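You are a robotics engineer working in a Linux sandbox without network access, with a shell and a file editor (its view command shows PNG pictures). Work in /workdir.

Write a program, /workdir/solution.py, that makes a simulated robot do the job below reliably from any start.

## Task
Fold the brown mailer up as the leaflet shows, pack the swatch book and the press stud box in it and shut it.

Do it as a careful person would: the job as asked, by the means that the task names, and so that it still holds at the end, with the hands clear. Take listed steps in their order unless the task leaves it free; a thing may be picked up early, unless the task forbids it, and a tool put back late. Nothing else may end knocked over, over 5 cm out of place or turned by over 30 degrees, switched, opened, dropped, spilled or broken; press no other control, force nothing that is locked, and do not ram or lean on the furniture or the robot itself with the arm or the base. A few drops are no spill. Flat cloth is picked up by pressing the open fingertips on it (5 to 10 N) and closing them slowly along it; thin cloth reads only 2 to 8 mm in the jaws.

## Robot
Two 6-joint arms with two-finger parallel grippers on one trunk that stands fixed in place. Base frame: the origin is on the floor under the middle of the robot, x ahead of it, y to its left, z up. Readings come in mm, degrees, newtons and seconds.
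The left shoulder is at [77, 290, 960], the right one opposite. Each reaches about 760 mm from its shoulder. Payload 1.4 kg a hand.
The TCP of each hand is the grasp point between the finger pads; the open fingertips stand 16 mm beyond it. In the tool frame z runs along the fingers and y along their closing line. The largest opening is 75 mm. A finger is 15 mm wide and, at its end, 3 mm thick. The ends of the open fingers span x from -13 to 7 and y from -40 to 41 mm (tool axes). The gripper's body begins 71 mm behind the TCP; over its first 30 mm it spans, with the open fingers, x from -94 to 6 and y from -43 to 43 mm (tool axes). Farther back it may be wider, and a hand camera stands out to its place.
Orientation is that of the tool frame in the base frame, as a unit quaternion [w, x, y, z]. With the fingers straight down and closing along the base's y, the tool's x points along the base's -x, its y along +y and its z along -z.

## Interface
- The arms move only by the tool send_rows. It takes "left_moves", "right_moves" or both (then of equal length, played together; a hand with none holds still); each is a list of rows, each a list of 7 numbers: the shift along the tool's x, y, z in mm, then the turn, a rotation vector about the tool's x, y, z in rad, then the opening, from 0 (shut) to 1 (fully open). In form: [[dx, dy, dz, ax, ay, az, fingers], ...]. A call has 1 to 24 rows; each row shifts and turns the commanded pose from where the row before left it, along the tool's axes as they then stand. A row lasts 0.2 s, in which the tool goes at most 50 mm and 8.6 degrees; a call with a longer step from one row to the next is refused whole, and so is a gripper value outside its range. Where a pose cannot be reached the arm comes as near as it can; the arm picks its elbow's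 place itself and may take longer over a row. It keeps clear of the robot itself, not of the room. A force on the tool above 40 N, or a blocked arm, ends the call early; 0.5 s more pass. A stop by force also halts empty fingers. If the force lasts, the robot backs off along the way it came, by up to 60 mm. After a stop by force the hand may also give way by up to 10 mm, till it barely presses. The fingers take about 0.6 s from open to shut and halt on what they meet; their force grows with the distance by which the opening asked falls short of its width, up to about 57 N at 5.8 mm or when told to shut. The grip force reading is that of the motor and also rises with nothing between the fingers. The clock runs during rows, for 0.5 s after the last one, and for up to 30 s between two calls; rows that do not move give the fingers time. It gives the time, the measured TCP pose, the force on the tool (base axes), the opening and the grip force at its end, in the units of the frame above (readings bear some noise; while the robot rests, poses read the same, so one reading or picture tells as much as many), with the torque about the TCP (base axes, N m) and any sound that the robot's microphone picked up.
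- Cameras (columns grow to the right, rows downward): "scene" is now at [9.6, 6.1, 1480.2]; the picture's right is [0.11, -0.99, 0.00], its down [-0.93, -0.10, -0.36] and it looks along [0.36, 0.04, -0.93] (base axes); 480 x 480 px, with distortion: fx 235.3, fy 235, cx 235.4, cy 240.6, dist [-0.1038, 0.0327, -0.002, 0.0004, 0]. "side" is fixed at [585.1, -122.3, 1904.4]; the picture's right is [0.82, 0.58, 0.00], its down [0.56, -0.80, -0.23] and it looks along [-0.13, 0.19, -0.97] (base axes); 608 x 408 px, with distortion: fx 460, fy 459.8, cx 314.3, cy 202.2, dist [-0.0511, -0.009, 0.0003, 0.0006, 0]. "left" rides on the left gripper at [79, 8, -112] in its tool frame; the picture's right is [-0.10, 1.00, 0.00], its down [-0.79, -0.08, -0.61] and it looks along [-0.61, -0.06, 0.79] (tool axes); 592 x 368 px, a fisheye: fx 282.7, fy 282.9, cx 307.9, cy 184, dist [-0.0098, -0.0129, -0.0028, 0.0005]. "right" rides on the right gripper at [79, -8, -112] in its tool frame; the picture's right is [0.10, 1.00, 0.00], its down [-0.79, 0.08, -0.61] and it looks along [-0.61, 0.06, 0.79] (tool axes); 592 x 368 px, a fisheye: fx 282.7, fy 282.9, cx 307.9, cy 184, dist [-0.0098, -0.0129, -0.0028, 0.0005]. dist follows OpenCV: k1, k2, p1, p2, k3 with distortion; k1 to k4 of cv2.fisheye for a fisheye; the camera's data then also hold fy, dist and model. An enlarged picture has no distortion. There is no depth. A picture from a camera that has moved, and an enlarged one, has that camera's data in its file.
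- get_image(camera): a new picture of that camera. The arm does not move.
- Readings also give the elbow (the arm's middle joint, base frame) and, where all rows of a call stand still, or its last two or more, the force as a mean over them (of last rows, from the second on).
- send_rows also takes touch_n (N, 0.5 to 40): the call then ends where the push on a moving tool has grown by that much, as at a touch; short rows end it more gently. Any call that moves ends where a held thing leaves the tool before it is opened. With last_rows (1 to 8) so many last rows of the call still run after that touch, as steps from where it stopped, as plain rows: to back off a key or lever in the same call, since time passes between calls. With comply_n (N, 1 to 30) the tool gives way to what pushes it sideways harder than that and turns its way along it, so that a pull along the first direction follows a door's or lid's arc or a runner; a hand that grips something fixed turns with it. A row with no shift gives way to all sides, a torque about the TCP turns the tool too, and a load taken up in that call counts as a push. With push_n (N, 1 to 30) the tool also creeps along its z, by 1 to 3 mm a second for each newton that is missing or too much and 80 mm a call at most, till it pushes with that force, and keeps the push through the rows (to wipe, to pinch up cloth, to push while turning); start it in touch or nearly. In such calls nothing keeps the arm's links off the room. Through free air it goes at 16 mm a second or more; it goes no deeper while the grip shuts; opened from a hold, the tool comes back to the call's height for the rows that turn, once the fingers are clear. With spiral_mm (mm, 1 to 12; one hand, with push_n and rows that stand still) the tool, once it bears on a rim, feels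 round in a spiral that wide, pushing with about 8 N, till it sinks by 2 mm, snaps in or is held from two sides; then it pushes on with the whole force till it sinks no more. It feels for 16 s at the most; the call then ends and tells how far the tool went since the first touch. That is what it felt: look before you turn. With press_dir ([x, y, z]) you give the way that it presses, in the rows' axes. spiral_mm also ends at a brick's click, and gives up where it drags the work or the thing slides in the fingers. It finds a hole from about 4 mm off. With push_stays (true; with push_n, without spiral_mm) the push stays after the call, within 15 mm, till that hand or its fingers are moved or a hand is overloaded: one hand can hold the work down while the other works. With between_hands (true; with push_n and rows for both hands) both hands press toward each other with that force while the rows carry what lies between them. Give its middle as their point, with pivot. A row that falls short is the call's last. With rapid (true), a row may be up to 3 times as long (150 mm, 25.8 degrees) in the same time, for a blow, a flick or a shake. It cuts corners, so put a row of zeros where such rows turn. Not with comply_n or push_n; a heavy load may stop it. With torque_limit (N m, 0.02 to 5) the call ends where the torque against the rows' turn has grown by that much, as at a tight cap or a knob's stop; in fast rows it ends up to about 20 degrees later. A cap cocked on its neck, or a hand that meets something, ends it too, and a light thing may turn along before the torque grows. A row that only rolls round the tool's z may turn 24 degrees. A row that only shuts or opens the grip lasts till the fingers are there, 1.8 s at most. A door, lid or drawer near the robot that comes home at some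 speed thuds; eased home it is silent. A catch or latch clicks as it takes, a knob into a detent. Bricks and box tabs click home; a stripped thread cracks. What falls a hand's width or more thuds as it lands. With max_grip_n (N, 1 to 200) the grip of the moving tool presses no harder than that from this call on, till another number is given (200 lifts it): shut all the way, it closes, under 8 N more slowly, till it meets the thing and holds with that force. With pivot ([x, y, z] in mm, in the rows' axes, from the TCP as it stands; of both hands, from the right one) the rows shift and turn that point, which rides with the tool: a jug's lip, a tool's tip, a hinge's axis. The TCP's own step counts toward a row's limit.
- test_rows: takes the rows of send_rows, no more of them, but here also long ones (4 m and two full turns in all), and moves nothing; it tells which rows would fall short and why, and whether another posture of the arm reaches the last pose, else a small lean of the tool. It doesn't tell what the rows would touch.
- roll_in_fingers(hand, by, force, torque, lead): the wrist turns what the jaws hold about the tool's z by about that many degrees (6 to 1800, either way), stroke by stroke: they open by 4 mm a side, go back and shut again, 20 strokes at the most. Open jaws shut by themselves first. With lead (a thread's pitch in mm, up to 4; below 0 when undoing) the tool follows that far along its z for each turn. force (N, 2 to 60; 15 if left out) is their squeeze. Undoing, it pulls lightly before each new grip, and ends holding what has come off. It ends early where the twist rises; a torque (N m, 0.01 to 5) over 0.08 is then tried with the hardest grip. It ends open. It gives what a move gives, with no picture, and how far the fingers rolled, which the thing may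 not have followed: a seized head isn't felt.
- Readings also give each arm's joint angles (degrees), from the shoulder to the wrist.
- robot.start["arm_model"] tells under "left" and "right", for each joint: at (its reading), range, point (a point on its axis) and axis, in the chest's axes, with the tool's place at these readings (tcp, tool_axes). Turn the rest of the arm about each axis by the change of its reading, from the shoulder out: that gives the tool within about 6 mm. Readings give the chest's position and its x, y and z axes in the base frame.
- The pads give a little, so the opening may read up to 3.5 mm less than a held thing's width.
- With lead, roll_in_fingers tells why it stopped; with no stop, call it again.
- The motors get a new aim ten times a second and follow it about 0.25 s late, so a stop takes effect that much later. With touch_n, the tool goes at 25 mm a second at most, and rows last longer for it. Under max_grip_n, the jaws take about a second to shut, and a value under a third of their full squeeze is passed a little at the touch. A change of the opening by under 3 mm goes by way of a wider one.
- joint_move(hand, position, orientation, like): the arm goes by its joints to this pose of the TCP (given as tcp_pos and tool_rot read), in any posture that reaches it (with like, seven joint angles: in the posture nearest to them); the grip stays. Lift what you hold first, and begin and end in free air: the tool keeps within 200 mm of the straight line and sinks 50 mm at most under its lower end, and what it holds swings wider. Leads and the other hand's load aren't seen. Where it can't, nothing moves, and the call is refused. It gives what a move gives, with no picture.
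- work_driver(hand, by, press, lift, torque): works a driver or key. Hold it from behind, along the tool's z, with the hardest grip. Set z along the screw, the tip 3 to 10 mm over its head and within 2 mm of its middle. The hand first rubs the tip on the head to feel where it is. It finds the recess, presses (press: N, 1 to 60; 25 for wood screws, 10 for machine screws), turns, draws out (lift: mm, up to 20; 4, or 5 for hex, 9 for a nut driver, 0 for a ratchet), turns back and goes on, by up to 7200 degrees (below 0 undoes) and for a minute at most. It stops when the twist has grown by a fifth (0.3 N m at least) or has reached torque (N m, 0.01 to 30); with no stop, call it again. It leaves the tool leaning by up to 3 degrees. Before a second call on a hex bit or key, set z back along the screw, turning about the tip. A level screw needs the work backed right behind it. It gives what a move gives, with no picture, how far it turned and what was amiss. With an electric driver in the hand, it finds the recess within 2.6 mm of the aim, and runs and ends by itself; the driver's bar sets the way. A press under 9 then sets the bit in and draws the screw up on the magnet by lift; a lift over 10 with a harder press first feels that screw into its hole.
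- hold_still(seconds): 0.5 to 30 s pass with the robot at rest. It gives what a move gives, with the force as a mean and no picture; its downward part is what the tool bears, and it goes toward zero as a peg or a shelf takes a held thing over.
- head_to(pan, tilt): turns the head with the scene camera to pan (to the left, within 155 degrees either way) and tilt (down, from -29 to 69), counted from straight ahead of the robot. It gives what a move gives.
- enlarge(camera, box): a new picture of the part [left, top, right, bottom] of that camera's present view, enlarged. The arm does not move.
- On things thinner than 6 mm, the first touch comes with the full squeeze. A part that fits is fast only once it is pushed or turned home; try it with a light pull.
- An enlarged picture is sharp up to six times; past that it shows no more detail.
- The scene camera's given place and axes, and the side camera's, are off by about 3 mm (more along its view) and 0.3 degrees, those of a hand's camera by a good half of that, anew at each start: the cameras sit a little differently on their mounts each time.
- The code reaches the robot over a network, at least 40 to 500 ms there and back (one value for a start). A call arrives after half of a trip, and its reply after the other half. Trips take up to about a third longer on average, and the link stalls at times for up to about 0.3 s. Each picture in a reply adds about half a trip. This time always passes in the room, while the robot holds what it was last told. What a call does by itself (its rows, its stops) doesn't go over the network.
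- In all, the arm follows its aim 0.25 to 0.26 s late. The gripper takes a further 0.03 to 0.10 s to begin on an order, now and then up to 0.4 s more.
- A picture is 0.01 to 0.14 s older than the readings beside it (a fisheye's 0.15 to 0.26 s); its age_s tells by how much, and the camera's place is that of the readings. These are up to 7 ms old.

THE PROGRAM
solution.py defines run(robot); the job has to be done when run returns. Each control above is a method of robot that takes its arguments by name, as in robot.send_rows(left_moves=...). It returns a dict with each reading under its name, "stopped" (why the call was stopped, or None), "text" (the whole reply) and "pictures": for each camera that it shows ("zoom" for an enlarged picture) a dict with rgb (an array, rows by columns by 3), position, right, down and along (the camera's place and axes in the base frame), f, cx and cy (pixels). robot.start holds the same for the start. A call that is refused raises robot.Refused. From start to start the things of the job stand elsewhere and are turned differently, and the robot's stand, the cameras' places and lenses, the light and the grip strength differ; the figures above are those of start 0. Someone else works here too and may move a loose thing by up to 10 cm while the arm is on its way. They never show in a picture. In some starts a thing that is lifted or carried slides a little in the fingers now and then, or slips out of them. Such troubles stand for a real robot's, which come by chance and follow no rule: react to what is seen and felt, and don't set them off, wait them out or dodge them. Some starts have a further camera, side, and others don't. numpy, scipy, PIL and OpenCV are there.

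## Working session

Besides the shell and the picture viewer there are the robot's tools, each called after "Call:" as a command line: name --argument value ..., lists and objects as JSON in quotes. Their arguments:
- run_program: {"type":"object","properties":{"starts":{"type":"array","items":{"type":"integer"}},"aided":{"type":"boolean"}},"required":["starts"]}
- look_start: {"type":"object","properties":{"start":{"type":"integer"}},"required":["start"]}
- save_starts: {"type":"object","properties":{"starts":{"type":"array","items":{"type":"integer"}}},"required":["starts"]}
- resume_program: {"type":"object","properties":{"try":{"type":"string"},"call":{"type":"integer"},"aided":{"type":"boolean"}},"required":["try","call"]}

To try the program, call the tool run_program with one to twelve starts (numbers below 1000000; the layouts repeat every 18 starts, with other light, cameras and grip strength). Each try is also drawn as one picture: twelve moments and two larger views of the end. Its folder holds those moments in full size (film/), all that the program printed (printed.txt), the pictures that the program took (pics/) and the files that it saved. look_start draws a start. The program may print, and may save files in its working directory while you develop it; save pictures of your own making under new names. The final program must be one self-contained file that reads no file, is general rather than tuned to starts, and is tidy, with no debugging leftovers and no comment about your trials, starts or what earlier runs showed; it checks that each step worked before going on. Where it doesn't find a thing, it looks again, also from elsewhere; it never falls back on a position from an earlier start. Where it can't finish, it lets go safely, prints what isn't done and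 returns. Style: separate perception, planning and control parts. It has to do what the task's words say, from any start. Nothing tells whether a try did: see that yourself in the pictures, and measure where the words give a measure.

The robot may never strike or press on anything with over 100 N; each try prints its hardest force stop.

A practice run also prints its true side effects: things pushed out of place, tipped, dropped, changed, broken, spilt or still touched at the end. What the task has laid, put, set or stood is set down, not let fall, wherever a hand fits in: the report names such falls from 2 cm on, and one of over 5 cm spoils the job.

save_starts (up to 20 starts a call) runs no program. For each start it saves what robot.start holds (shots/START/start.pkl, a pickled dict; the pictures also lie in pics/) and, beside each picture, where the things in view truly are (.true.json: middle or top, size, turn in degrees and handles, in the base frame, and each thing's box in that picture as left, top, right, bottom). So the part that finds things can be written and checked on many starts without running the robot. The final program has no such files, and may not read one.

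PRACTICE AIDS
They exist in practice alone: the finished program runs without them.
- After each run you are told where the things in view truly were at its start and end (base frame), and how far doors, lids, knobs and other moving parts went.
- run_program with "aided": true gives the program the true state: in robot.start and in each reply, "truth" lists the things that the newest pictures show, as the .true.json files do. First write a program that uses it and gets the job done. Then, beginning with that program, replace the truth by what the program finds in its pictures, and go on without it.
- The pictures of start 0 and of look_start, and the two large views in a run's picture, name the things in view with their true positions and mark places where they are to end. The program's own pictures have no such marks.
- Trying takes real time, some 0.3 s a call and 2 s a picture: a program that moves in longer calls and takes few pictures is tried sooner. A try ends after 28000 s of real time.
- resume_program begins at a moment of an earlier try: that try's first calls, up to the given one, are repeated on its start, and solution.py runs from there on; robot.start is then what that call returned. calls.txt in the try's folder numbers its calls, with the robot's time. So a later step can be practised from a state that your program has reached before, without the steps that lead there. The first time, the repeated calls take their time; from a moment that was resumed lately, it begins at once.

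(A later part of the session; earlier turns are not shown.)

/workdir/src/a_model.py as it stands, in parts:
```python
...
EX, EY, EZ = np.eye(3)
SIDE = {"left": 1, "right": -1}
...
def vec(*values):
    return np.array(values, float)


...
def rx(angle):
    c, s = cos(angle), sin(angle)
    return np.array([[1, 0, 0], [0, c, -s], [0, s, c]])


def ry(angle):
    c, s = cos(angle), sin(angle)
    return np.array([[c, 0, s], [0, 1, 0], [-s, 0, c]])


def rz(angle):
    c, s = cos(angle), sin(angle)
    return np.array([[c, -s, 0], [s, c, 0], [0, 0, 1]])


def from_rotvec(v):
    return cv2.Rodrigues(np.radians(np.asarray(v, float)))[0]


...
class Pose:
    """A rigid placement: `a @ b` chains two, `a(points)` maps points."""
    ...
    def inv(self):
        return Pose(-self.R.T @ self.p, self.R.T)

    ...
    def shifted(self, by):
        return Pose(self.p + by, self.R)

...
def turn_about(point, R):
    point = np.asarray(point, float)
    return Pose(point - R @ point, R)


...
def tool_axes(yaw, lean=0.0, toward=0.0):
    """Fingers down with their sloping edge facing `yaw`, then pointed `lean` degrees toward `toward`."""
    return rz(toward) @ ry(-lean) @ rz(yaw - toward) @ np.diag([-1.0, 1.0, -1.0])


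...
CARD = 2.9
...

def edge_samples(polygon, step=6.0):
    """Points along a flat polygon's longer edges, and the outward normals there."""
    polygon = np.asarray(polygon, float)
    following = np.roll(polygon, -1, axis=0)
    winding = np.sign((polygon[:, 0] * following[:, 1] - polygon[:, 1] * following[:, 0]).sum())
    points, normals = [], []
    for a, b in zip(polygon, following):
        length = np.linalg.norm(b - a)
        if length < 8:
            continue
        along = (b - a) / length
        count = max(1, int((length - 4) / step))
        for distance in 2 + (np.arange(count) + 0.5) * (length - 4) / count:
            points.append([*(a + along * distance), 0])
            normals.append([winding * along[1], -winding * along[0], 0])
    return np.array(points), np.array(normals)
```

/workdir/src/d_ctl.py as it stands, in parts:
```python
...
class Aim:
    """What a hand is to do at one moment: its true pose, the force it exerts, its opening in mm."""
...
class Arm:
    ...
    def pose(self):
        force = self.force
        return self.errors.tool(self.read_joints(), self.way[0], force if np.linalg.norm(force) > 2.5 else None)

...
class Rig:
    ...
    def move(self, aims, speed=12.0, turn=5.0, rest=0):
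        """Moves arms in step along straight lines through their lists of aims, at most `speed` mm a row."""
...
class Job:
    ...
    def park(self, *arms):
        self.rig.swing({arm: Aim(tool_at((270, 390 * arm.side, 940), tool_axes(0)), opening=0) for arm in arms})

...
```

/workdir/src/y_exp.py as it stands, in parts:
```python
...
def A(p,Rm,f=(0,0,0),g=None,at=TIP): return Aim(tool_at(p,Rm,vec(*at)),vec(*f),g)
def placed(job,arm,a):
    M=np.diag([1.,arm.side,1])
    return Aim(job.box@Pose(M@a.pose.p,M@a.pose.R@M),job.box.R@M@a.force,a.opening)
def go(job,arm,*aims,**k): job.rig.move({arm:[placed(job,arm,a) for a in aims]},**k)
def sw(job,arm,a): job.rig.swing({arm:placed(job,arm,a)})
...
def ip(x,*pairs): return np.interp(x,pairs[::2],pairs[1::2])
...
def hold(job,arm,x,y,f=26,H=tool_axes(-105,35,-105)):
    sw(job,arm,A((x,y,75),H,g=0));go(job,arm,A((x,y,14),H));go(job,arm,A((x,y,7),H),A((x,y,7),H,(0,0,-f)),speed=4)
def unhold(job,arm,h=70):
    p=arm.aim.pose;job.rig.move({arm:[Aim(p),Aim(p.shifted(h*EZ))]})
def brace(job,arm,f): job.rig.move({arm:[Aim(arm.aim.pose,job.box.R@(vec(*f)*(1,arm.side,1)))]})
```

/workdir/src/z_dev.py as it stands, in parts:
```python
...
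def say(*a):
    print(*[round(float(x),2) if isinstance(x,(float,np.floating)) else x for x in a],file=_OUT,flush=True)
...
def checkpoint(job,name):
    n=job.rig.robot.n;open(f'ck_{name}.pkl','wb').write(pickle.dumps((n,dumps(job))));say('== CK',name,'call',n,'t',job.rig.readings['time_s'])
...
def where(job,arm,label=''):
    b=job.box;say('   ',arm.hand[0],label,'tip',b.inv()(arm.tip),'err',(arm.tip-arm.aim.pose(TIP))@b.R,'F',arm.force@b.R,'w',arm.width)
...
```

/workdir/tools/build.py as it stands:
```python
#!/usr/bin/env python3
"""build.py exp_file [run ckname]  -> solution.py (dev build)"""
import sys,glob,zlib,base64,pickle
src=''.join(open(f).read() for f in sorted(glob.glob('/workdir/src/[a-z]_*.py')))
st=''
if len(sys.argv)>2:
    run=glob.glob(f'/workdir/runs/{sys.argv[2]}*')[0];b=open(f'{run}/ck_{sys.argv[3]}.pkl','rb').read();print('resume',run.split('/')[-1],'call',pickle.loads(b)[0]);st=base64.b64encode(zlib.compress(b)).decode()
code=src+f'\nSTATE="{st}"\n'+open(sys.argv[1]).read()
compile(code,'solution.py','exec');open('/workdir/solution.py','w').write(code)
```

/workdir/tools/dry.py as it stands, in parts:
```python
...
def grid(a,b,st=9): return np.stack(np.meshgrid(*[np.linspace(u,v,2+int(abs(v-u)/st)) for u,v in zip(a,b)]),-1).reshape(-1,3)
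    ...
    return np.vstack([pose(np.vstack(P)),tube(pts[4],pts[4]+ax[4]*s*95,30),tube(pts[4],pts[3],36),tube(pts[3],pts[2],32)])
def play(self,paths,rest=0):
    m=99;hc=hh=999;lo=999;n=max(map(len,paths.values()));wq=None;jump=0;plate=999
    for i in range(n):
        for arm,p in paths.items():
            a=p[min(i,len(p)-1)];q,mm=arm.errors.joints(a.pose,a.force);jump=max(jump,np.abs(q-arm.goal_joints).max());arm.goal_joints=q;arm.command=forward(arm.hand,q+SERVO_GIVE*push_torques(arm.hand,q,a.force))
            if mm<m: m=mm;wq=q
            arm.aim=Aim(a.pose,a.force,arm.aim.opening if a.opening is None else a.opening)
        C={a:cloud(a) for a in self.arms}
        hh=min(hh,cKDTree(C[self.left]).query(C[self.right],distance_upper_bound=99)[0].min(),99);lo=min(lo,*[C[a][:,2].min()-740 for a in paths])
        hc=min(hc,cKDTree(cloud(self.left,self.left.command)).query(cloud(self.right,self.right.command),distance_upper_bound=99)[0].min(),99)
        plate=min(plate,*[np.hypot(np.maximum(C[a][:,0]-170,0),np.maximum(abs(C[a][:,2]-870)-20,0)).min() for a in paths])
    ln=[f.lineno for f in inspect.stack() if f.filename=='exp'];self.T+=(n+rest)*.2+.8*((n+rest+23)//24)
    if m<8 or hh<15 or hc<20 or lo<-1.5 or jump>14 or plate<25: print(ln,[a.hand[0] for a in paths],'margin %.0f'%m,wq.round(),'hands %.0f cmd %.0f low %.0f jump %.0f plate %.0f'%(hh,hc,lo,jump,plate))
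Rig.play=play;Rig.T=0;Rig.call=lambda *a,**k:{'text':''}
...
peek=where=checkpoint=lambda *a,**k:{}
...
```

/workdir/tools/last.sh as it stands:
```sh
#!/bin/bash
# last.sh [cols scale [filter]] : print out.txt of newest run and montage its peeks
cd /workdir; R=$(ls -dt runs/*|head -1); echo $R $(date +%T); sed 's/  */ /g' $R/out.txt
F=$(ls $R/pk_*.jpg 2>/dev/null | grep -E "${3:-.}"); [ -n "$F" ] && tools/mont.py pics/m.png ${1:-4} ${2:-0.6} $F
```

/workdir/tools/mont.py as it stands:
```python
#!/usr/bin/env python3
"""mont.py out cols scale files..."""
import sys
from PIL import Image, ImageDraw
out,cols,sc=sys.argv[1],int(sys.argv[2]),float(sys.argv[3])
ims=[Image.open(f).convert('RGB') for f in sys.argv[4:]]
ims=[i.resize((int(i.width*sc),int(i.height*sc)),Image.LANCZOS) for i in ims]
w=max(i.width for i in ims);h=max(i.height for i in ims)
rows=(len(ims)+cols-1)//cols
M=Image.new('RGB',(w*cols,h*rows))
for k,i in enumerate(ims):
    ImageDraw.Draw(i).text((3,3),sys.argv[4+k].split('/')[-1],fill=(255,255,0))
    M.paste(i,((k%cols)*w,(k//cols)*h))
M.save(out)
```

View /workdir/pics/m.png

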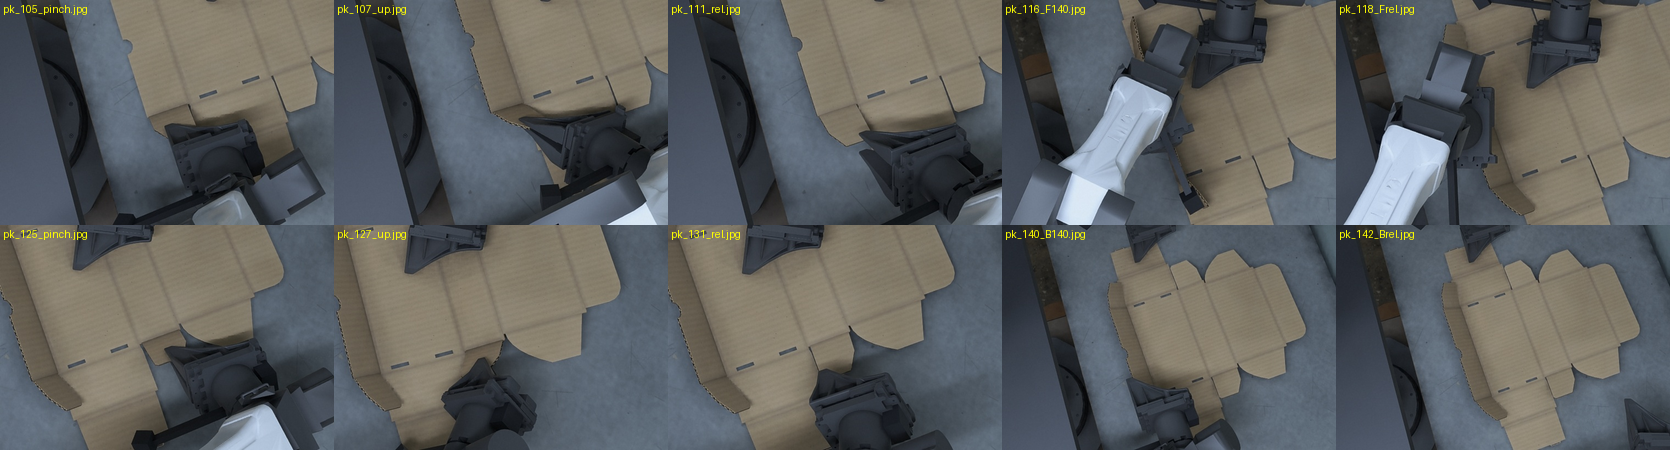

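```bash
cd /workdir
cat > exp/e17.py <<'E'
def experiment(job):
    rig=job.rig;L,R=rig.arms
    for Wk,Hd,tests in((R,L,(('S',-6,3,1.0),('F',-8,7,.6),('B',-8,8,.6))),(L,R,(('S',-10,3,.7),('F',-12,8,.6),('B',-12,9,.6)))):
      hold(job,Hd,0,20,18,tool_axes(-25,50,-115))
      for nm,lean,P,k in tests:
        if nm=='F': h,o,e,ax,E,at,ft,d=vec(-59,0,1.4),-EX,vec(-120.3,60,0),EY,tool_axes(-90,lean,0),(0,3,16),3.3,8
        if nm=='S': h,o,e,ax,E,at,ft,d=vec(0,103.3,1.4),EY,vec(0,230.7,0),EX,tool_axes(0,lean,-90),(0,-3,16),1,8
        if nm=='B': h,o,e,ax,E,at,ft,d=vec(59,0,1.4),EX,vec(117.7,116,0),-EY,tool_axes(-90,lean,180),(0,-3,16),3.8,3
        def ear(th):
            T=turn_about(h,from_rotvec(ax*th))
            return A(T(e),from_rotvec(ax*th*k)@E,T.R@(-P*o+EZ*ft*ip(th,0,0,8,1,16+12*(nm=='S'),1,24+12*(nm=='S'),.7)),at=at)
        if nm=='B': E=tool_axes(88,lean,180);at=(0,3,16)
        sw(job,Wk,A(e+(d+3)*o+80*EZ,E,g=0,at=at));go(job,Wk,A(e+d*o+8*EZ+10*EY*(nm=='B'),E,at=at));brace(job,Hd,o*P*.5-18*EZ)
        go(job,Wk,A(e+(d-2)*o+10*EY*(nm=='B'),E,(0,0,-1),at=at),A(e,E,-1.5*o-1.5*EZ,at=at),A(e,E,-P*o-1.5*EZ,at=at),speed=4,rest=2);say(nm,lean,P);where(job,Wk)
        go(job,Wk,*[ear(t) for t in range(4,45 if nm=='S' else 33,4)],speed=10,turn=5,rest=3);where(job,Wk)
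        peek(job,nm,(40,50*Wk.side,20),220)
        p=Wk.aim.pose;rig.move({Wk:[Aim(p),Aim(p.shifted(job.box.R@(o*(1,Wk.side,1))*15*(nm!='B')+50*EZ))]})
      unhold(job,Hd);job.park(L,R)
      if Wk is R: checkpoint(job,'a')
E
tools/dry.py exp/e17.py 016 canon | grep -E "margin|dry|Err"; tools/build.py exp/e17.py 016 canon
```

```text
[15] ['r'] margin -3 [ 32.  61.  61.  91. 128.  43.] hands 46 cmd 91 low 9 jump 7 plate 130
[17] ['r'] margin -9 [ 30.  54.  61.  97. 129.  41.] hands 46 cmd 95 low 89 jump 1 plate 130
[13] ['r'] margin -5 [ 32.  52.  64.  93. 126.  35.] hands 68 cmd 85 low 80 jump 6 plate 62
[15] ['l'] margin 4 [ 29.  54.  69.  84. 123.  41.] hands 78 cmd 99 low 9 jump 5 plate 124
[17] ['l'] margin -2 [ 28.  48.  67.  90. 124.  39.] hands 78 cmd 99 low 89 jump 1 plate 128
[13] ['l'] margin 1 [ 29.  47.  70.  87. 120.  33.] hands 70 cmd 85 low 80 jump 6 plate 69
[17] ['l'] margin 7 [ 42.  47.  79.  81.  68. -48.] hands 25 cmd 47 low 33 jump 2 plate 95
[14] ['l'] margin 8 [ 18.  50.  88.  34.  93. 110.] hands 38 cmd 89 low -0 jump 1 plate 223
[15] ['l'] margin 7 [ 21.  35. 115.   4. 100. 111.] hands 40 cmd 99 low 2 jump 4 plate 193
[17] ['l'] margin 7 [ 21.  35. 115.   3. 100. 111.] hands 64 cmd 99 low 31 jump 2 plate 193
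dry ok, time 128
resume 016_start13 call 58
```

```bash
cd /workdir && sed -i "s/('S',-6,3,1.0)/('S',-6,3,.75)/; s/('S',-10,3,.7)/('S',-12,3,.6)/; s/45 if nm/41 if nm/" exp/e17.py && tools/dry.py exp/e17.py 016 canon | grep -E "margin -|dry|Err"; tools/build.py exp/e17.py 016 canon
```

```text
dry ok, time 127
resume 016_start13 call 58
```

Call:
resume_program --try "016_start13" --call 58 --aided true

```text
start 13: the program ran to its end; ended at 239 s after 52 calls; force stops 0; side effects: none; picture: runs/024_start13/film.png
truly, at the start (base frame, mm): brown mailer middle [373.0, 2.0, 741.0], turned -81.0 degrees; swatch book middle [355.0, 390.0, 748.0], turned 65.0 degrees; brown mailer inside top [377.0, 2.0, 743.0], turned -81.0 degrees; press stud box middle [308.0, -296.0, 749.0], turned 6.0 degrees; brown mailer left wall top middle [347.0, 168.0, 741.0], turned to 0.0 degrees (shut 90.0, open 0.0); brown mailer left inner wall middle [342.0, 200.0, 741.0], turned to 0.0 degrees (shut 90.0, open 0.0); brown mailer left outer wall middle [353.0, 134.0, 741.0], turned to -0.0 degrees (shut 90.0, open 0.0); brown mailer left back ear middle [441.0, 140.0, 741.0], turned to 0.0 degrees (shut 90.0, open 0.0); brown mailer left front ear middle [267.0, 113.0, 741.0], turned to -0.0 degrees (shut 90.0, open 0.0); brown mailer right front ear middle [305.0, -136.0, 741.0], turned to -0.0 degrees (shut 90.0, open 0.0); brown mailer right outer wall middle [394.0, -131.0, 741.0], turned to -0.0 degrees (shut 90.0, open 0.0); brown mailer right wall top middle [399.0, -164.0, 741.0], turned to 0.0 degrees (shut 90.0, open 0.0); brown mailer front wall middle [285.0, -12.0, 741.0], turned to 0.0 degrees (shut 90.0, open 0.0); brown mailer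 left lid wing middle [532.0, 142.0, 741.0], turned to 0.0 degrees (shut 90.0, open 0.0); brown mailer right inner wall middle [404.0, -197.0, 741.0], turned to 0.0 degrees (shut 90.0, open 0.0); brown mailer back wall middle [462.0, 15.0, 741.0], turned to -0.0 degrees (shut 90.0, open 0.0)
truly, at the end (base frame, mm): brown mailer middle [389.0, 2.0, 741.0], turned -93.0 degrees; swatch book middle [355.0, 390.0, 748.0], turned 65.0 degrees; brown mailer inside top [393.0, 2.0, 743.0], turned -93.0 degrees; press stud box middle [308.0, -296.0, 749.0], turned 6.0 degrees; brown mailer right inner wall middle [379.0, -198.0, 748.0], turned to -0.7 degrees (shut 90.0, open 0.0); brown mailer left inner wall middle [399.0, 203.0, 742.0], turned to 0.5 degrees (shut 90.0, open 0.0); brown mailer right wall top middle [380.0, -165.0, 746.0], turned to -0.8 degrees (shut 90.0, open 0.0); brown mailer left wall top middle [398.0, 170.0, 742.0], turned to 0.6 degrees (shut 90.0, open 0.0); brown mailer left front ear middle [307.0, 133.0, 742.0], turned to 0.1 degrees (shut 90.0, open 0.0); brown mailer right front ear middle [295.0, -119.0, 742.0], turned to 0.3 degrees (shut 90.0, open 0.0); brown mailer right outer wall middle [382.0, -131.0, 744.0], turned to 4.3 degrees (shut 90.0, open 0.0); brown mailer left outer wall middle [396.0, 136.0, 742.0], turned to 0.0 degrees (shut 90.0, open 0.0); mailer leaflet middle [621.0, 462.0, 873.0], turned -94.0 degrees; brown mailer right back ear middle [471.0, -128.0, 742.0], turned to 0.2 degrees (shut 90.0, open 0.0); brown mailer left back ear middle [484.0, 124.0, 742.0], turned to 0.0 degrees (shut 90.0, open 0.0); brown mailer front wall middle [300.0, 7.0, 742.0], turned to 0.2 degrees (shut 90.0, open 0.0)
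truly, parts that move: brown mailer left wall top turns from 90 (shut) to 0 (open) degrees: 0 at the start, 0 to 0.6 on the way, 0.6 at the end; brown mailer left inner wall turns from 90 (shut) to 0 (open) degrees: 0 at the start, 0 to 0.6 on the way, 0.5 at the end; brown mailer left outer wall turns from 90 (shut) to 0 (open) degrees: -0 at the start, -0 to 0.9 on the way, 0 at the end; brown mailer left back ear turns from 90 (shut) to 0 (open) degrees: 0 at the start, 0 to 0.2 on the way, 0 at the end; brown mailer left front ear turns from 90 (shut) to 0 (open) degrees: -0 at the start, -0 to 0.1 on the way, 0.1 at the end; brown mailer right front ear turns from 90 (shut) to 0 (open) degrees: -0 at the start, -0 to 0.3 on the way, 0.3 at the end; brown mailer right outer wall turns from 90 (shut) to 0 (open) degrees: -0 at the start, -0 to 4.3 on the way, 4.3 at the end; brown mailer right wall top turns from 90 (shut) to 0 (open) degrees: 0 at the start, -1.3 to 0.1 on the way, -0.8 at the end
```

```bash
cd /workdir && tools/last.sh 3 0.55
```

```text
runs/024_start13 16:34:09
S -6 3
 r tip [ -1.1 -234. 0.4] err [-1.1 -0.3 0.1] F [ 0.9 3.9 -2.5] w 0.0
 r tip [ 4.1 -185.8 73.7] err [ 4.1 18.5 -10.3] F [ 1. 0.9 -0.2] w 0.0
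[67] S box d[-3. 2. 1.] a0 t0 Ro=2 Rt=-1
F -8 7
 r tip [-124.7 -60.1 0.5] err [-1.5 -0.1 0.1] F [ 7.6 -0.2 -1.8] w 0.0
 r tip [-60. -47.7 22.8] err [ 54.4 12.3 -11.2] F [ 1.5 1.1 -0.5] w 0.0
[74] F box d[-3. 2. 1.] a0 t0 Ro=3 Rt=-1
B -8 8
 r tip [ 125.7 -125.7 3. ] err [ 5.1 -9.8 2.5] F [-8.9 1.6 -4.5] w 0.0
 r tip [ 59.7 -118.6 4.9] err [-52.5 -2.7 -27.8] F [-2.1 -0.5 -2.2] w 0.0
[81] B box d[-6. 5. 1.] a-4 t0 Ro=4
== CK a call 84 t 174.9
S -12 3
 l tip [ -1.4 240.7 1. ] err [-1.4 7. 0.3] F [-0. -5.2 -1.8] w 0.0
 l tip [ 3.4 186.7 74.4] err [ 3.4 -17.5 -9.6] F [ 1.1 -0.8 -0.3] w 0.0
[93] S box d[-6. 5. 1.] a-4 t0 Ro=4
F -12 8
 l tip [-125.9 58.5 0.8] err [-2.7 -1.5 0.2] F [ 9.2 -0. -1.8] w 0.0
 l tip [-55.1 47. 16.9] err [ 59.2 -13. -17.4] F [ 0.9 -0.5 -0.1] w 0.0
[100] F box d[-6. 5. 1.] a-4 t0 Ro=4
B -12 9
 l tip [109.9 120.3 5.9] err [-10.7 4.4 5.2] F [-5.1 -2.4 -9.2] w 0.0
 l tip [ 63.2 117.8 5.3] err [-48.9 1.9 -27.6] F [-2.5 0.3 -3.7] w 0.0
[107] B box d[-6. 4. 1.] a-4 t0 Ro=4
```

```bash
cd /workdir
python3 - <<'E'
s=open('/workdir/src/a_model.py').read()
add='''

def make_panels():
    """Each panel's parent, a point on its crease, the crease's axis, and its outline in the flat blank."""
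    def both_halves(half):
        return np.array(half + [(x, -y) for x, y in half[::-1]], float)

    panels = {
        "floor": (None, None, None, both_halves([(-59, 103.3), (59, 103.3)])),
        "front": ("floor", (-59, 0), EY, both_halves([(-59, 100.3), (-120.3, 100.3), (-120.3, 11.5), (-111, 4)])),
        "back": ("floor", (59, 0), -EY, both_halves([(59, 100.3), (120, 100.3)])),
        "lid": ("back", (120, 0), -EY, both_halves([(120, 92.5), (234.3, 92.5)])),
        "tuck": ("lid", (234.3, 0), -EY, both_halves([(234.3, 88), (268, 88), (283.5, 81.5), (290, 66)]))}
    ear = np.array([(62, 100), (118.3, 100), (116.5, 129), (102, 155.2), (66, 155.2), (62, 151.5)])
    wing = np.array([(121.5, 91.6), (124.5, 103), (130, 113), (142, 125.5), (154, 134.5), (171, 144.7),
                     (209.5, 144.7), (228.5, 91.6)])
    for hand, s in SIDE.items():
        def strip(near, near_x, far, far_x):
            return vec((-near_x, near), (near_x, near), (far_x, far), (-far_x, far)) * (1, s)

        panels[f"{hand} front ear"] = ("front", (0, 100 * s), s * EX, ear * (-1, s))
        panels[f"{hand} back ear"] = ("back", (0, 100 * s), s * EX, ear * (1, s))
        panels[f"{hand} wing"] = ("lid", (0, 91.6 * s), s * EX, wing * (1, s))
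        panels[f"{hand} outer"] = ("floor", (0, 103.3 * s), s * EX, strip(103.3, 60.5, 164.3, 60.5))
        panels[f"{hand} top"] = (f"{hand} outer", (0, 164.3 * s), s * EX, strip(164.3, 56.7, 171, 56.5))
        panels[f"{hand} inner"] = (f"{hand} top", (0, 171 * s), s * EX, strip(171, 56.5, 230.7, 53.5))
    return panels


PANELS = make_panels()


def crease(name, angle):
    """The motion of a panel that folds by `angle` about its own crease."""
    _, point, axis, _ = PANELS[name]
    return turn_about((*point, CARD / 2), from_rotvec(axis * angle))


def folded(name, angles):
    """Maps points of a panel from the flat blank to where these fold angles put them."""
    if name == "floor":
        return Pose()
    return folded(PANELS[name][0], angles) @ crease(name, angles.get(name, 0))


def edge_samples('''
s=s.replace("\n\ndef edge_samples(",add,1)
open('/workdir/src/a_model.py','w').write(s)
s=open('/workdir/tools/dry.py').read()
s=s.replace("def play(self","""def boxcloud():
    P=[];N=[]
    for n,(_,_,_,poly) in PANELS.items():
        g=grid((*poly.min(0),1.4),(*poly.max(0),1.4),5);g=g[[cv2.pointPolygonTest(poly.astype('f'),tuple(p[:2]),False)>=0 for p in g]]
        g=job.box(folded(n,ANG)(g));g=g[g[:,2]>746];P.append(g);N+=[n]*len(g)
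    return np.vstack(P+[[0,0,0]]),N+['']
def play(self""").replace("plate=999\n","plate=999;BP,BN=boxcloud();BT=cKDTree(BP);near=(99,)\n")
s=s.replace("        hh=min(hh,","""        for a in paths:
            loc=a.aim.pose.inv()(C[a]);far=np.linalg.norm(loc[:,[0,2]]-(0,16),axis=1)>45;d,j=BT.query(C[a][far]);k=d.argmin()
            if d[k]<near[0]: near=(round(d[k]),BN[j[k]],loc[far][k].round())
        hh=min(hh,""").replace("or plate<25:","or plate<14 or near[0]<9:").replace("lo,jump,plate))","lo,jump,plate),near if near[0]<9 else '')")
open('/workdir/tools/dry.py','w').write(s)
E
cat > src/x_ch.py <<'E'

# ---- choreography draft ----
ANG={}
WALL={-1:'front',1:'back'}
def lift_ear(job,Wk,w):
    X=84*w if w<0 else 77;E=tool_axes(0,-6,-90);at=(0,-3,16);e=vec(X,155.2,0);P=3
    sw(job,Wk,A(e+11*EY+70*EZ,E,g=0,at=at))
    go(job,Wk,A(e+8*EY+8*EZ,E,at=at))
    go(job,Wk,A(e+6*EY,E,(0,0,-1),at=at),A(e,E,(0,-1.5,-1.5),at=at),A(e,E,(0,-P,-1.5),at=at),speed=4,rest=2)
    go(job,Wk,*[A(crease('left front ear',t)(e),rx(t*(.6 if w<0 else .3))@E,rx(t)@vec(0,-P,ip(t,0,0,8,1,16,1,24,.7)),at=at) for t in range(4,37,4)],speed=6,turn=5,rest=1);where(job,Wk,'ear')
    p=Wk.aim.pose;job.rig.move({Wk:[Aim(p),Aim(p.shifted(job.box.R@EY*Wk.side*20+30*EZ))]})
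def pinch_raise(job,Wk,w,top=36):
    E=tool_axes(0,55,-90);low=(0,18,16);n=WALL[w]
    sw(job,Wk,A((92*w,185,50),E,g=30,at=low));go(job,Wk,A((92*w,170,10),E,at=low));go(job,Wk,A((92*w,165,1),E,at=low),A((92*w,144,1),E,at=low),speed=6)
    grip=A(crease('left front ear',35)((104*w,124,1.4)),E)
    go(job,Wk,grip,speed=6);go(job,Wk,Aim(grip.pose,opening=0),rest=4);where(job,Wk,'pinch')
    def at(t,f): T=crease(n,t);return Aim(T@grip.pose,T.R@EZ*f)
    go(job,Wk,*[at(t,2.5+w*.7) for t in np.arange(4,top+1,4)],turn=6,rest=3);where(job,Wk,'up');peek(job,'up',(90*w,100*Wk.side,20),150)
    go(job,Wk,at(top*.7,0),at(top*.45,0));p=at(top*.45,0).pose
    go(job,Wk,Aim(p,opening=20),rest=2);go(job,Wk,Aim(p@Pose((0,0,-55))))
    ANG[n]=14
def bend_front(job,Wk):
    def f(th,r,lean,F=(0,0,0)): T=crease('front',th);return A(T((-59-r,45,-2)),tool_axes(-90,lean,0),T.R@vec(*F),0)
    go(job,Wk,A((-115,170,80),tool_axes(-35,20,-70),g=0),A((-135,70,60),tool_axes(-90,8,0)),speed=25,turn=7)
    go(job,Wk,A((-132,45,2),tool_axes(-90,15,0)),A((-117,45,2),tool_axes(-90,22,0),(2,0,0)));ANG['front']=0
    go(job,Wk,*[f(t,ip(t,10,56,50,50),ip(t,10,22,50,30,90,30,140,10),(ip(t,10,2.5,50,0),0,ip(t,10,0,40,2.5,90,2.5,110,4))) for t in range(10,141,10)],speed=10,rest=8);where(job,Wk,'F');peek(job,'F140',(-40,0,20),170)
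    go(job,Wk,*[f(t,50,20) for t in range(130,65,-15)],A((-85,70,110),tool_axes(-70,20,0)),speed=15);ANG['front']=80
def rod(th,Y=62,F=0):
    sk=ip(th,30,35,100,0);T=crease('back',th)
    return A(T((59+200,Y,-6)),tool_axes(sk,62,sk-90),T.R@EZ*F,0)
def raise_back(job,Wk):
    sw(job,Wk,rod(28,170));go(job,Wk,rod(5,120),speed=20);go(job,Wk,rod(3,110),rod(3,75),rod(12))
    ANG['back']=0;go(job,Wk,*[rod(t,F=ip(t,15,0,40,.8)) for t in range(20,101,10)],speed=25,rest=2);where(job,Wk,'B');peek(job,'B100',(0,0,50),230)
    go(job,Wk,*[rod(t) for t in range(90,35,-10)],speed=35);ANG['back']=50
def bend_back(job,Wk):
    ANG['back']=0;go(job,Wk,*[rod(t,F=ip(t,50,0,100,.8)) for t in range(45,146,10)],speed=25,rest=8);where(job,Wk,'B');peek(job,'B140',(0,0,50),230)
    go(job,Wk,*[rod(t) for t in range(135,60,-10)],rod(62,190),speed=30);ANG['back']=77
def sweep_ear(job,Wk,w):
    n=f'left {WALL[w]} ear';E=tool_axes(85,35,-95);phi=ANG[WALL[w]]
    def at(e,F=0,r=41):
        T=folded(n,{WALL[w]:phi+ip(e,-10,0,10,6,90,0,140,-3),n:e});return A(T((w*83,100+r,-ip(e,0,3,90,6,140,6))),E,T.R@EZ*F,0)
    sw(job,Wk,A((92*w,185,70),E,g=0));go(job,Wk,A((92*w,175,22),E),A((92*w,141,22),E),speed=15)
    go(job,Wk,*[at(e,ip(e,0,0,10,1)) for e in range(0,146,12)],speed=9,rest=6);where(job,Wk,'ear');peek(job,'ear',(0,100*Wk.side,30),130,'scene')
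    go(job,Wk,*[at(e) for e in (125,105,85,65)],A((45*w,175,35),E),speed=15);ANG[f'{Wk.hand} {WALL[w]} ear']=80
def walk_under(job,Wk):
    fa=(6,-31.5,16);fb=(6,31.5,16);mid=(6,0,16);e=234.5
    def O(yaw,roll,lean): return rz(-yaw)@ry(-roll)@tool_axes(90,lean,-90)
    sw(job,Wk,A((31.5,e+12,60),O(12,-2,-4),g=60,at=fa));go(job,Wk,A((31.5,e+9,8),O(12,-2,-4),at=fa))
    go(job,Wk,A((31.5,e+8,0),O(12,-2,-4),(0,0,-1),at=fa),A((31.5,e,0),O(12,-2,-4),(0,-1.5,-1.5),at=fa),A((31.5,e,0),O(12,-2,-4),(0,-3,-1.5),at=fa),speed=4,rest=2);where(job,Wk,'touch')
    go(job,Wk,A((31.5,e,13),O(12,11,-4),(0,-3,.3),at=fa),A((31.5,e,13),O(0,11,-4),(0,-3,.3),at=fa),A((-31.5,e,1),O(-6,11,-4),(0,-3,.3),at=fb),
       A((-31.5,e-6,10),O(-6,0,30),(0,-3,.5),at=fb),A((0,e-8,10),O(0,0,30),(0,-1,.5),at=mid),speed=3,turn=4)
    go(job,Wk,A((0,205,35),O(0,0,40),at=mid),speed=6);peek(job,'in',(0,130*Wk.side,30),130)
    def arc(th,F=0): T=crease('left outer',th);return A(T((0,103.3+52,0)),O(0,0,40),T.R@EZ*F,at=mid)
    go(job,Wk,A((0,170,30),O(0,0,40),at=mid),*[arc(t,ip(t,30,.5,80,1.5,100,3)) for t in range(30,101,10)],speed=8,rest=4);where(job,Wk,'outer');peek(job,'outer',(0,100*Wk.side,30),130,'scene')
    go(job,Wk,*[arc(t) for t in (90,70,50,35)],A((0,225,50),O(0,0,35),at=mid),speed=15);peek(job,'outrel',(0,100*Wk.side,30),130,'scene');ANG[f'{Wk.hand} outer']=50
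HF=tool_axes(-25,50,-115);HS=tool_axes(0,35,-90);HI=rx(-25)@tool_axes(0,28,0)
E
cat > exp/e18.py <<'E'
def experiment(job):
    rig=job.rig;L,R=rig.arms
    hold(job,L,22,25,17,HF)
    for w in(1,-1): lift_ear(job,R,w);pinch_raise(job,R,w)
    bend_front(job,R);checkpoint(job,'F')
    raise_back(job,R);unhold(job,L);hold(job,L,0,190,17,HS);bend_back(job,R);peek(job,'B',(0,0,50),230);checkpoint(job,'B')
    for w in(1,-1): sweep_ear(job,R,w)
    hold(job,R,0,150,14,HS);unhold(job,L)
    for w in(1,-1): sweep_ear(job,L,w)
    checkpoint(job,'E')
    unhold(job,R,110);go(job,R,A((0,30,110),HI),speed=25);hold(job,R,0,30,17,HI)
    walk_under(job,L);checkpoint(job,'O')
E
tools/dry.py exp/e18.py 016 canon | grep -E "margin|dry|Err"; tools/build.py exp/e18.py 016 canon
```

```text
[4] ['r'] margin 28 [  4.  57. 100.  56.  30.   6.] hands 99 cmd 99 low -7 jump 7 plate 34 
[4] ['r'] margin 29 [  4.  55. 104.  51.  31.   6.] hands 99 cmd 99 low -4 jump 7 plate 51 
[6] ['r'] margin 21 [ 7. 79. 58. -7. 46. 62.] hands 99 cmd 99 low 2 jump 2 plate 178 (2, 'right wing', array([  6., -16., -64.]))
[6] ['l'] margin 20 [19. 63. 58. 68. 39. -4.] hands 99 cmd 99 low 5 jump 2 plate 185 (1, 'lid', array([-58.,  16., -54.]))
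[6] ['l'] margin 23 [17. 59. 63. 65. 41. -2.] hands 99 cmd 99 low 73 jump 6 plate 123 (1, 'left wing', array([-97.,  45., -86.]))
[7] ['r'] margin 20 [ 12.  46. 101.  29.  53.  98.] hands 99 cmd 99 low 19 jump 3 plate 211 (1, 'right wing', array([  7.,  45., -78.]))
[7] ['r'] margin 21 [ 11.  45. 104.  29.  53.  97.] hands 99 cmd 99 low 28 jump 3 plate 211 (4, 'right wing', array([-10.,  45., -71.]))
[9] ['l'] margin 14 [ 12.  45. 103.  28.  54. 104.] hands 99 cmd 99 low 19 jump 3 plate 206 (1, 'left wing', array([  7., -45., -78.]))
[9] ['l'] margin 16 [ 11.  44. 106.  28.  54. 102.] hands 99 cmd 99 low 28 jump 3 plate 206 (4, 'left wing', array([-10., -45., -71.]))
[11] ['r'] margin 48 [ 33.  32. 127. -15.  84.  40.] hands 99 cmd 99 low 10 jump 2 plate 69 (3, 'right front ear', array([  7., -45., -71.]))
[11] ['r'] margin 48 [ 33.  34. 127. -15.  84.  40.] hands 99 cmd 99 low 3 jump 1 plate 71 (3, 'right front ear', array([  7., -45., -79.]))
dry ok, time 218
resume 016_start13 call 58
```

```bash
cd /workdir && python3 - <<'E'
s=open('src/x_ch.py').read()
a=s.index('def raise_back');b=s.index('def sweep_ear')
s=s[:a]+'''def bend_back(job,Wk):
    sw(job,Wk,rod(28,170));go(job,Wk,rod(5,120),speed=20);ANG['back']=0;go(job,Wk,rod(3,110),rod(3,75),rod(12))
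    go(job,Wk,*[rod(t,F=ip(t,15,0,40,.8)) for t in range(25,146,10)],speed=25,rest=8);where(job,Wk,'B');peek(job,'B140',(0,0,50),230)
    go(job,Wk,*[rod(t) for t in range(135,60,-10)],rod(62,190),speed=30);ANG['back']=77
'''+s[b:]
s=s.replace("59+200,Y","59+205,Y").replace("E=tool_axes(0,55,-90);low","E=tool_axes(0,52,-90);top=top+3*w;low").replace("'left front ear',35)","'left front ear',38)").replace("top=36","top=35")
s=s.replace("140,6))),E,T.R","140,6))),ry(-ip(e,40,0,140,18)*(w>0))@E,T.R").replace("HI=rx(-25)@tool_axes(0,28,0)","HI=rx(-18)@tool_axes(0,25,0)")
open('src/x_ch.py','w').write(s)
s=open('exp/e18.py').read()
s=s.replace("raise_back(job,R);","").replace("(0,30,110)","(0,8,110)").replace("R,0,30,17","R,0,8,17")
open('exp/e18.py','w').write(s)
E
tools/dry.py exp/e18.py 016 canon | grep -E "margin|dry|Err"; tools/build.py exp/e18.py 016 canon
```

```text
[6] ['l'] margin 20 [19. 63. 58. 68. 39. -4.] hands 99 cmd 99 low 5 jump 2 plate 185 (5, 'lid', array([-97.,  45., -71.]))
dry ok, time 211
resume 016_start13 call 58
```

```bash
cd /workdir && cat > exp/e18.py <<'E'
def experiment(job):
    rig=job.rig;L,R=rig.arms
    hold(job,L,22,25,17,HF)
    lift_ear(job,R,-1);pinch_raise(job,R,-1);bend_front(job,R);checkpoint(job,'F')
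    unhold(job,L);hold(job,L,10,15,17,rx(-25)@tool_axes(0,15,0))
    lift_ear(job,R,1);ANG['back']=38;go(job,L,placed(job,L,L.aim) if 0 else A((10,15,7),rx(-25)@tool_axes(0,15,0),(0,0,-17)));ANG['back']=0;pinch_raise(job,R,1)
    unhold(job,L);hold(job,L,0,190,17,HS);bend_back(job,R);peek(job,'B',(0,0,50),230);checkpoint(job,'B')
    for w in(1,-1): sweep_ear(job,R,w)
    hold(job,R,0,150,14,HS);unhold(job,L)
    for w in(1,-1): sweep_ear(job,L,w)
    checkpoint(job,'E')
    unhold(job,R,110);go(job,R,A((0,8,110),HI),speed=25);hold(job,R,0,8,17,HI)
    walk_under(job,L);checkpoint(job,'O')
E
tools/dry.py exp/e18.py 016 canon | grep -E "margin|dry|Err"; tools/build.py exp/e18.py 016 canon
```

```text
dry ok, time 221
resume 016_start13 call 58
```

Call:
resume_program --try "016_start13" --call 58 --aided true

```text
start 13: the program ran to its end; ended at 331 s after 95 calls; force stops 0; side effects: mailer is still touched; picture: runs/025_start13/film.png
truly, at the start (base frame, mm): brown mailer middle [373.0, 2.0, 741.0], turned -81.0 degrees; swatch book middle [355.0, 390.0, 748.0], turned 65.0 degrees; brown mailer inside top [377.0, 2.0, 743.0], turned -81.0 degrees; press stud box middle [308.0, -296.0, 749.0], turned 6.0 degrees; brown mailer left wall top middle [347.0, 168.0, 741.0], turned to 0.0 degrees (shut 90.0, open 0.0); brown mailer left inner wall middle [342.0, 200.0, 741.0], turned to 0.0 degrees (shut 90.0, open 0.0); brown mailer left outer wall middle [353.0, 134.0, 741.0], turned to -0.0 degrees (shut 90.0, open 0.0); brown mailer left back ear middle [441.0, 140.0, 741.0], turned to 0.0 degrees (shut 90.0, open 0.0); brown mailer left front ear middle [267.0, 113.0, 741.0], turned to -0.0 degrees (shut 90.0, open 0.0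); brown mailer right front ear middle [305.0, -136.0, 741.0], turned to -0.0 degrees (shut 90.0, open 0.0); brown mailer right outer wall middle [394.0, -131.0, 741.0], turned to -0.0 degrees (shut 90.0, open 0.0); brown mailer right wall top middle [399.0, -164.0, 741.0], turned to 0.0 degrees (shut 90.0, open 0.0); brown mailer front wall middle [285.0, -12.0, 741.0], turned to 0.0 degrees (shut 90.0, open 0.0); brown mailer left lid wing middle [532.0, 142.0, 741.0], turned to 0.0 degrees (shut 90.0, open 0.0); brown mailer right inner wall middle [404.0, -197.0, 741.0], turned to 0.0 degrees (shut 90.0, open 0.0); brown mailer back wall middle [462.0, 15.0, 741.0], turned to -0.0 degrees (shut 90.0, open 0.0)
truly, at the end (base frame, mm): brown mailer middle [406.0, -4.0, 741.0], turned -92.0 degrees; swatch book middle [355.0, 390.0, 748.0], turned 65.0 degrees; brown mailer inside top [410.0, -4.0, 743.0], turned -92.0 degrees; press stud box middle [308.0, -296.0, 749.0], turned 6.0 degrees; brown mailer front wall middle [327.0, -2.0, 764.0], turned to 48.1 degrees (shut 90.0, open 0.0); brown mailer left inner wall middle [412.0, 197.0, 743.0], turned to 1.0 degrees (shut 90.0, open 0.0); brown mailer left wall top middle [411.0, 163.0, 742.0], turned to 0.9 degrees (shut 90.0, open 0.0); brown mailer right front ear middle [343.0, -110.0, 780.0], turned to 73.4 degrees (shut 90.0, open 0.0); brown mailer back wall middle [496.0, -7.0, 746.0], turned to 9.2 degrees (shut 90.0, open 0.0); brown mailer left front ear middle [350.0, 102.0, 780.0], turned to 78.6 degrees (shut 90.0, open 0.0); brown mailer left outer wall middle [410.0, 130.0, 741.0], turned to 0.0 degrees (shut 90.0, open 0.0); brown mailer right outer wall middle [402.0, -138.0, 741.0], turned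 to 0.0 degrees (shut 90.0, open 0.0); brown mailer right back ear middle [489.0, -132.0, 753.0], turned to 14.6 degrees (shut 90.0, open 0.0); brown mailer right wall top middle [402.0, -172.0, 742.0], turned to 0.7 degrees (shut 90.0, open 0.0); brown mailer left back ear middle [498.0, 119.0, 746.0], turned to 0.7 degrees (shut 90.0, open 0.0); brown mailer right inner wall middle [401.0, -205.0, 742.0], turned to -0.3 degrees (shut 90.0, open 0.0)
truly, parts that move: brown mailer left wall top turns from 90 (shut) to 0 (open) degrees: 0 at the start, -0.6 to 0.9 on the way, 0.9 at the end; brown mailer left inner wall turns from 90 (shut) to 0 (open) degrees: 0 at the start, -0.1 to 1 on the way, 1 at the end; brown mailer left outer wall turns from 90 (shut) to 0 (open) degrees: -0 at the start, -0.1 to 1.7 on the way, 0 at the end; brown mailer left back ear turns from 90 (shut) to 0 (open) degrees: 0 at the start, 0 to 0.8 on the way, 0.7 at the end; brown mailer left front ear turns from 90 (shut) to 0 (open) degrees: -0 at the start, -0 to 145.4 on the way, 78.6 at the end; brown mailer right front ear turns from 90 (shut) to 0 (open) degrees: -0 at the start, -0 to 136.2 on the way, 73.4 at the end; brown mailer right outer wall turns from 90 (shut) to 0 (open) degrees: -0 at the start, -0.6 to 0.1 on the way, 0 at the end; brown mailer right wall top turns from 90 (shut) to 0 (open) degrees: 0 at the start, 0 to 0.7 on the way, 0.7 at the end
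```

```bash
cd /workdir && tools/last.sh 4 0.55
```

```text
runs/025_start13 16:46:37
 r ear tip [ -86.2 -149.7 32.4] err [-2.2 -1.5 -1.8] F [ 1. 4. -0.8] w 0.0
 r pinch tip [-102.1 -120.1 16.5] err [ 1.9 -1.1 0.4] F [-0.2 0.1 0.1] w 2.0
 r up tip [ -87.6 -119.6 38.6] err [ 1.7 -0.6 0.8] F [2.2 0.1 0. ] w 2.0
[73] up box d[-3. 2. 1.] a0 t0 F=32 Rfe=38
 r F tip [-58.3 -51.2 30.8] err [-35.4 -6.2 -5.5] F [ 8.7 0.9 -4.4] w 0.0
[80] F140 box d[-1. 1. 2.] a1 t0 F=99 Rfe=18
== CK F call 81 t 163.9
 r ear tip [ 80.4 -133.4 29.5] err [ 3.4 15. -4.1] F [-1.5 0.1 -0.2] w 0.0
 r pinch tip [ 105.5 -121.1 17.9] err [ 1.5 -2.1 1.7] F [ 1.6 1.1 -1.5] w 2.0
 r up tip [ 89.1 -121.8 39. ] err [ 2.3 -2.9 -0.8] F [-3.4 0.9 3.1] w 2.0
[98] up box d[-1. 1. 1.] a1 t0 B=35 F=54 Rbe=39 Rfe=17
 r B tip [-105.7 -63.6 122.3] err [-1. -1.6 -2.8] F [-0.2 0.4 -0.3] w 0.0
[111] B140 box d[-1. 1. 1.] a1 t0 B=8 F=53 Rfe=17
[113] B box d[-1. 1. 1.] a1 t0 B=8 F=53 Rbe=18 Rw=1
== CK B call 113 t 234.0
 r ear tip [ 43.5 -70. 37. ] err [6.9 1.2 4.2] F [ 0.7 0. -0.5] w 0.0
[117] ear box d[-0. 1. 1.] a1 t0 B=8 F=53 Rbe=14 Rfe=17
 r ear tip [-36.2 -73.8 32.2] err [-1.2 -2.6 0.6] F [-1.5 0.9 0.4] w 0.0
[122] ear box d[-0. 1. 1.] a1 t0 B=8 F=47 Rbe=14 Rfe=136
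 # 129 send_rows None {'the left forearm leant on something, up to 5 N': ''} ['the left forearm leant on something, up to 5 N']
 l ear tip [43.1 71. 36.7] err [ 6.5 -0.2 3.9] F [ 0.8 -0.5 -0.4] w 0.0
[131] ear box d[-0. 1. 1.] a1 t0 B=8 F=48 Rbe=15 Rfe=74
 l ear tip [-37.6 73.8 31.8] err [-2.5 2.6 0.1] F [-0.7 -0.9 0.3] w 0.0
[136] ear box d[11. -2. 2.] a-3 t0 B=9 F=48 Lfe=145 Rbe=15 Rfe=73
== CK E call 137 t 295.9
 l touch tip [ -0. 240.3 1.7] err [-2. -6.6 0.2] F [ 1.3 -2.4 -1.9] w 60.0
[148] in box d[11. -2. 1.] a-3 t0 B=9 F=48 Lfe=78 Li=1 Rbe=15 Rfe=73
 l outer tip [-0.9 94.3 54.3] err [-0.9 -6. 5.3] F [ 0. -0.5 -0.1] w 60.0
[151] outer box d[11. -2. 1.] a-3 t0 B=9 F=48 Lfe=104 Li=1 Rbe=15 Rfe=73
[153] outrel box d[11. -2. 1.] a-3 t0 B=9 F=48 Lfe=79 Li=1 Rbe=15 Rfe=73
== CK O call 153 t 330.9
```

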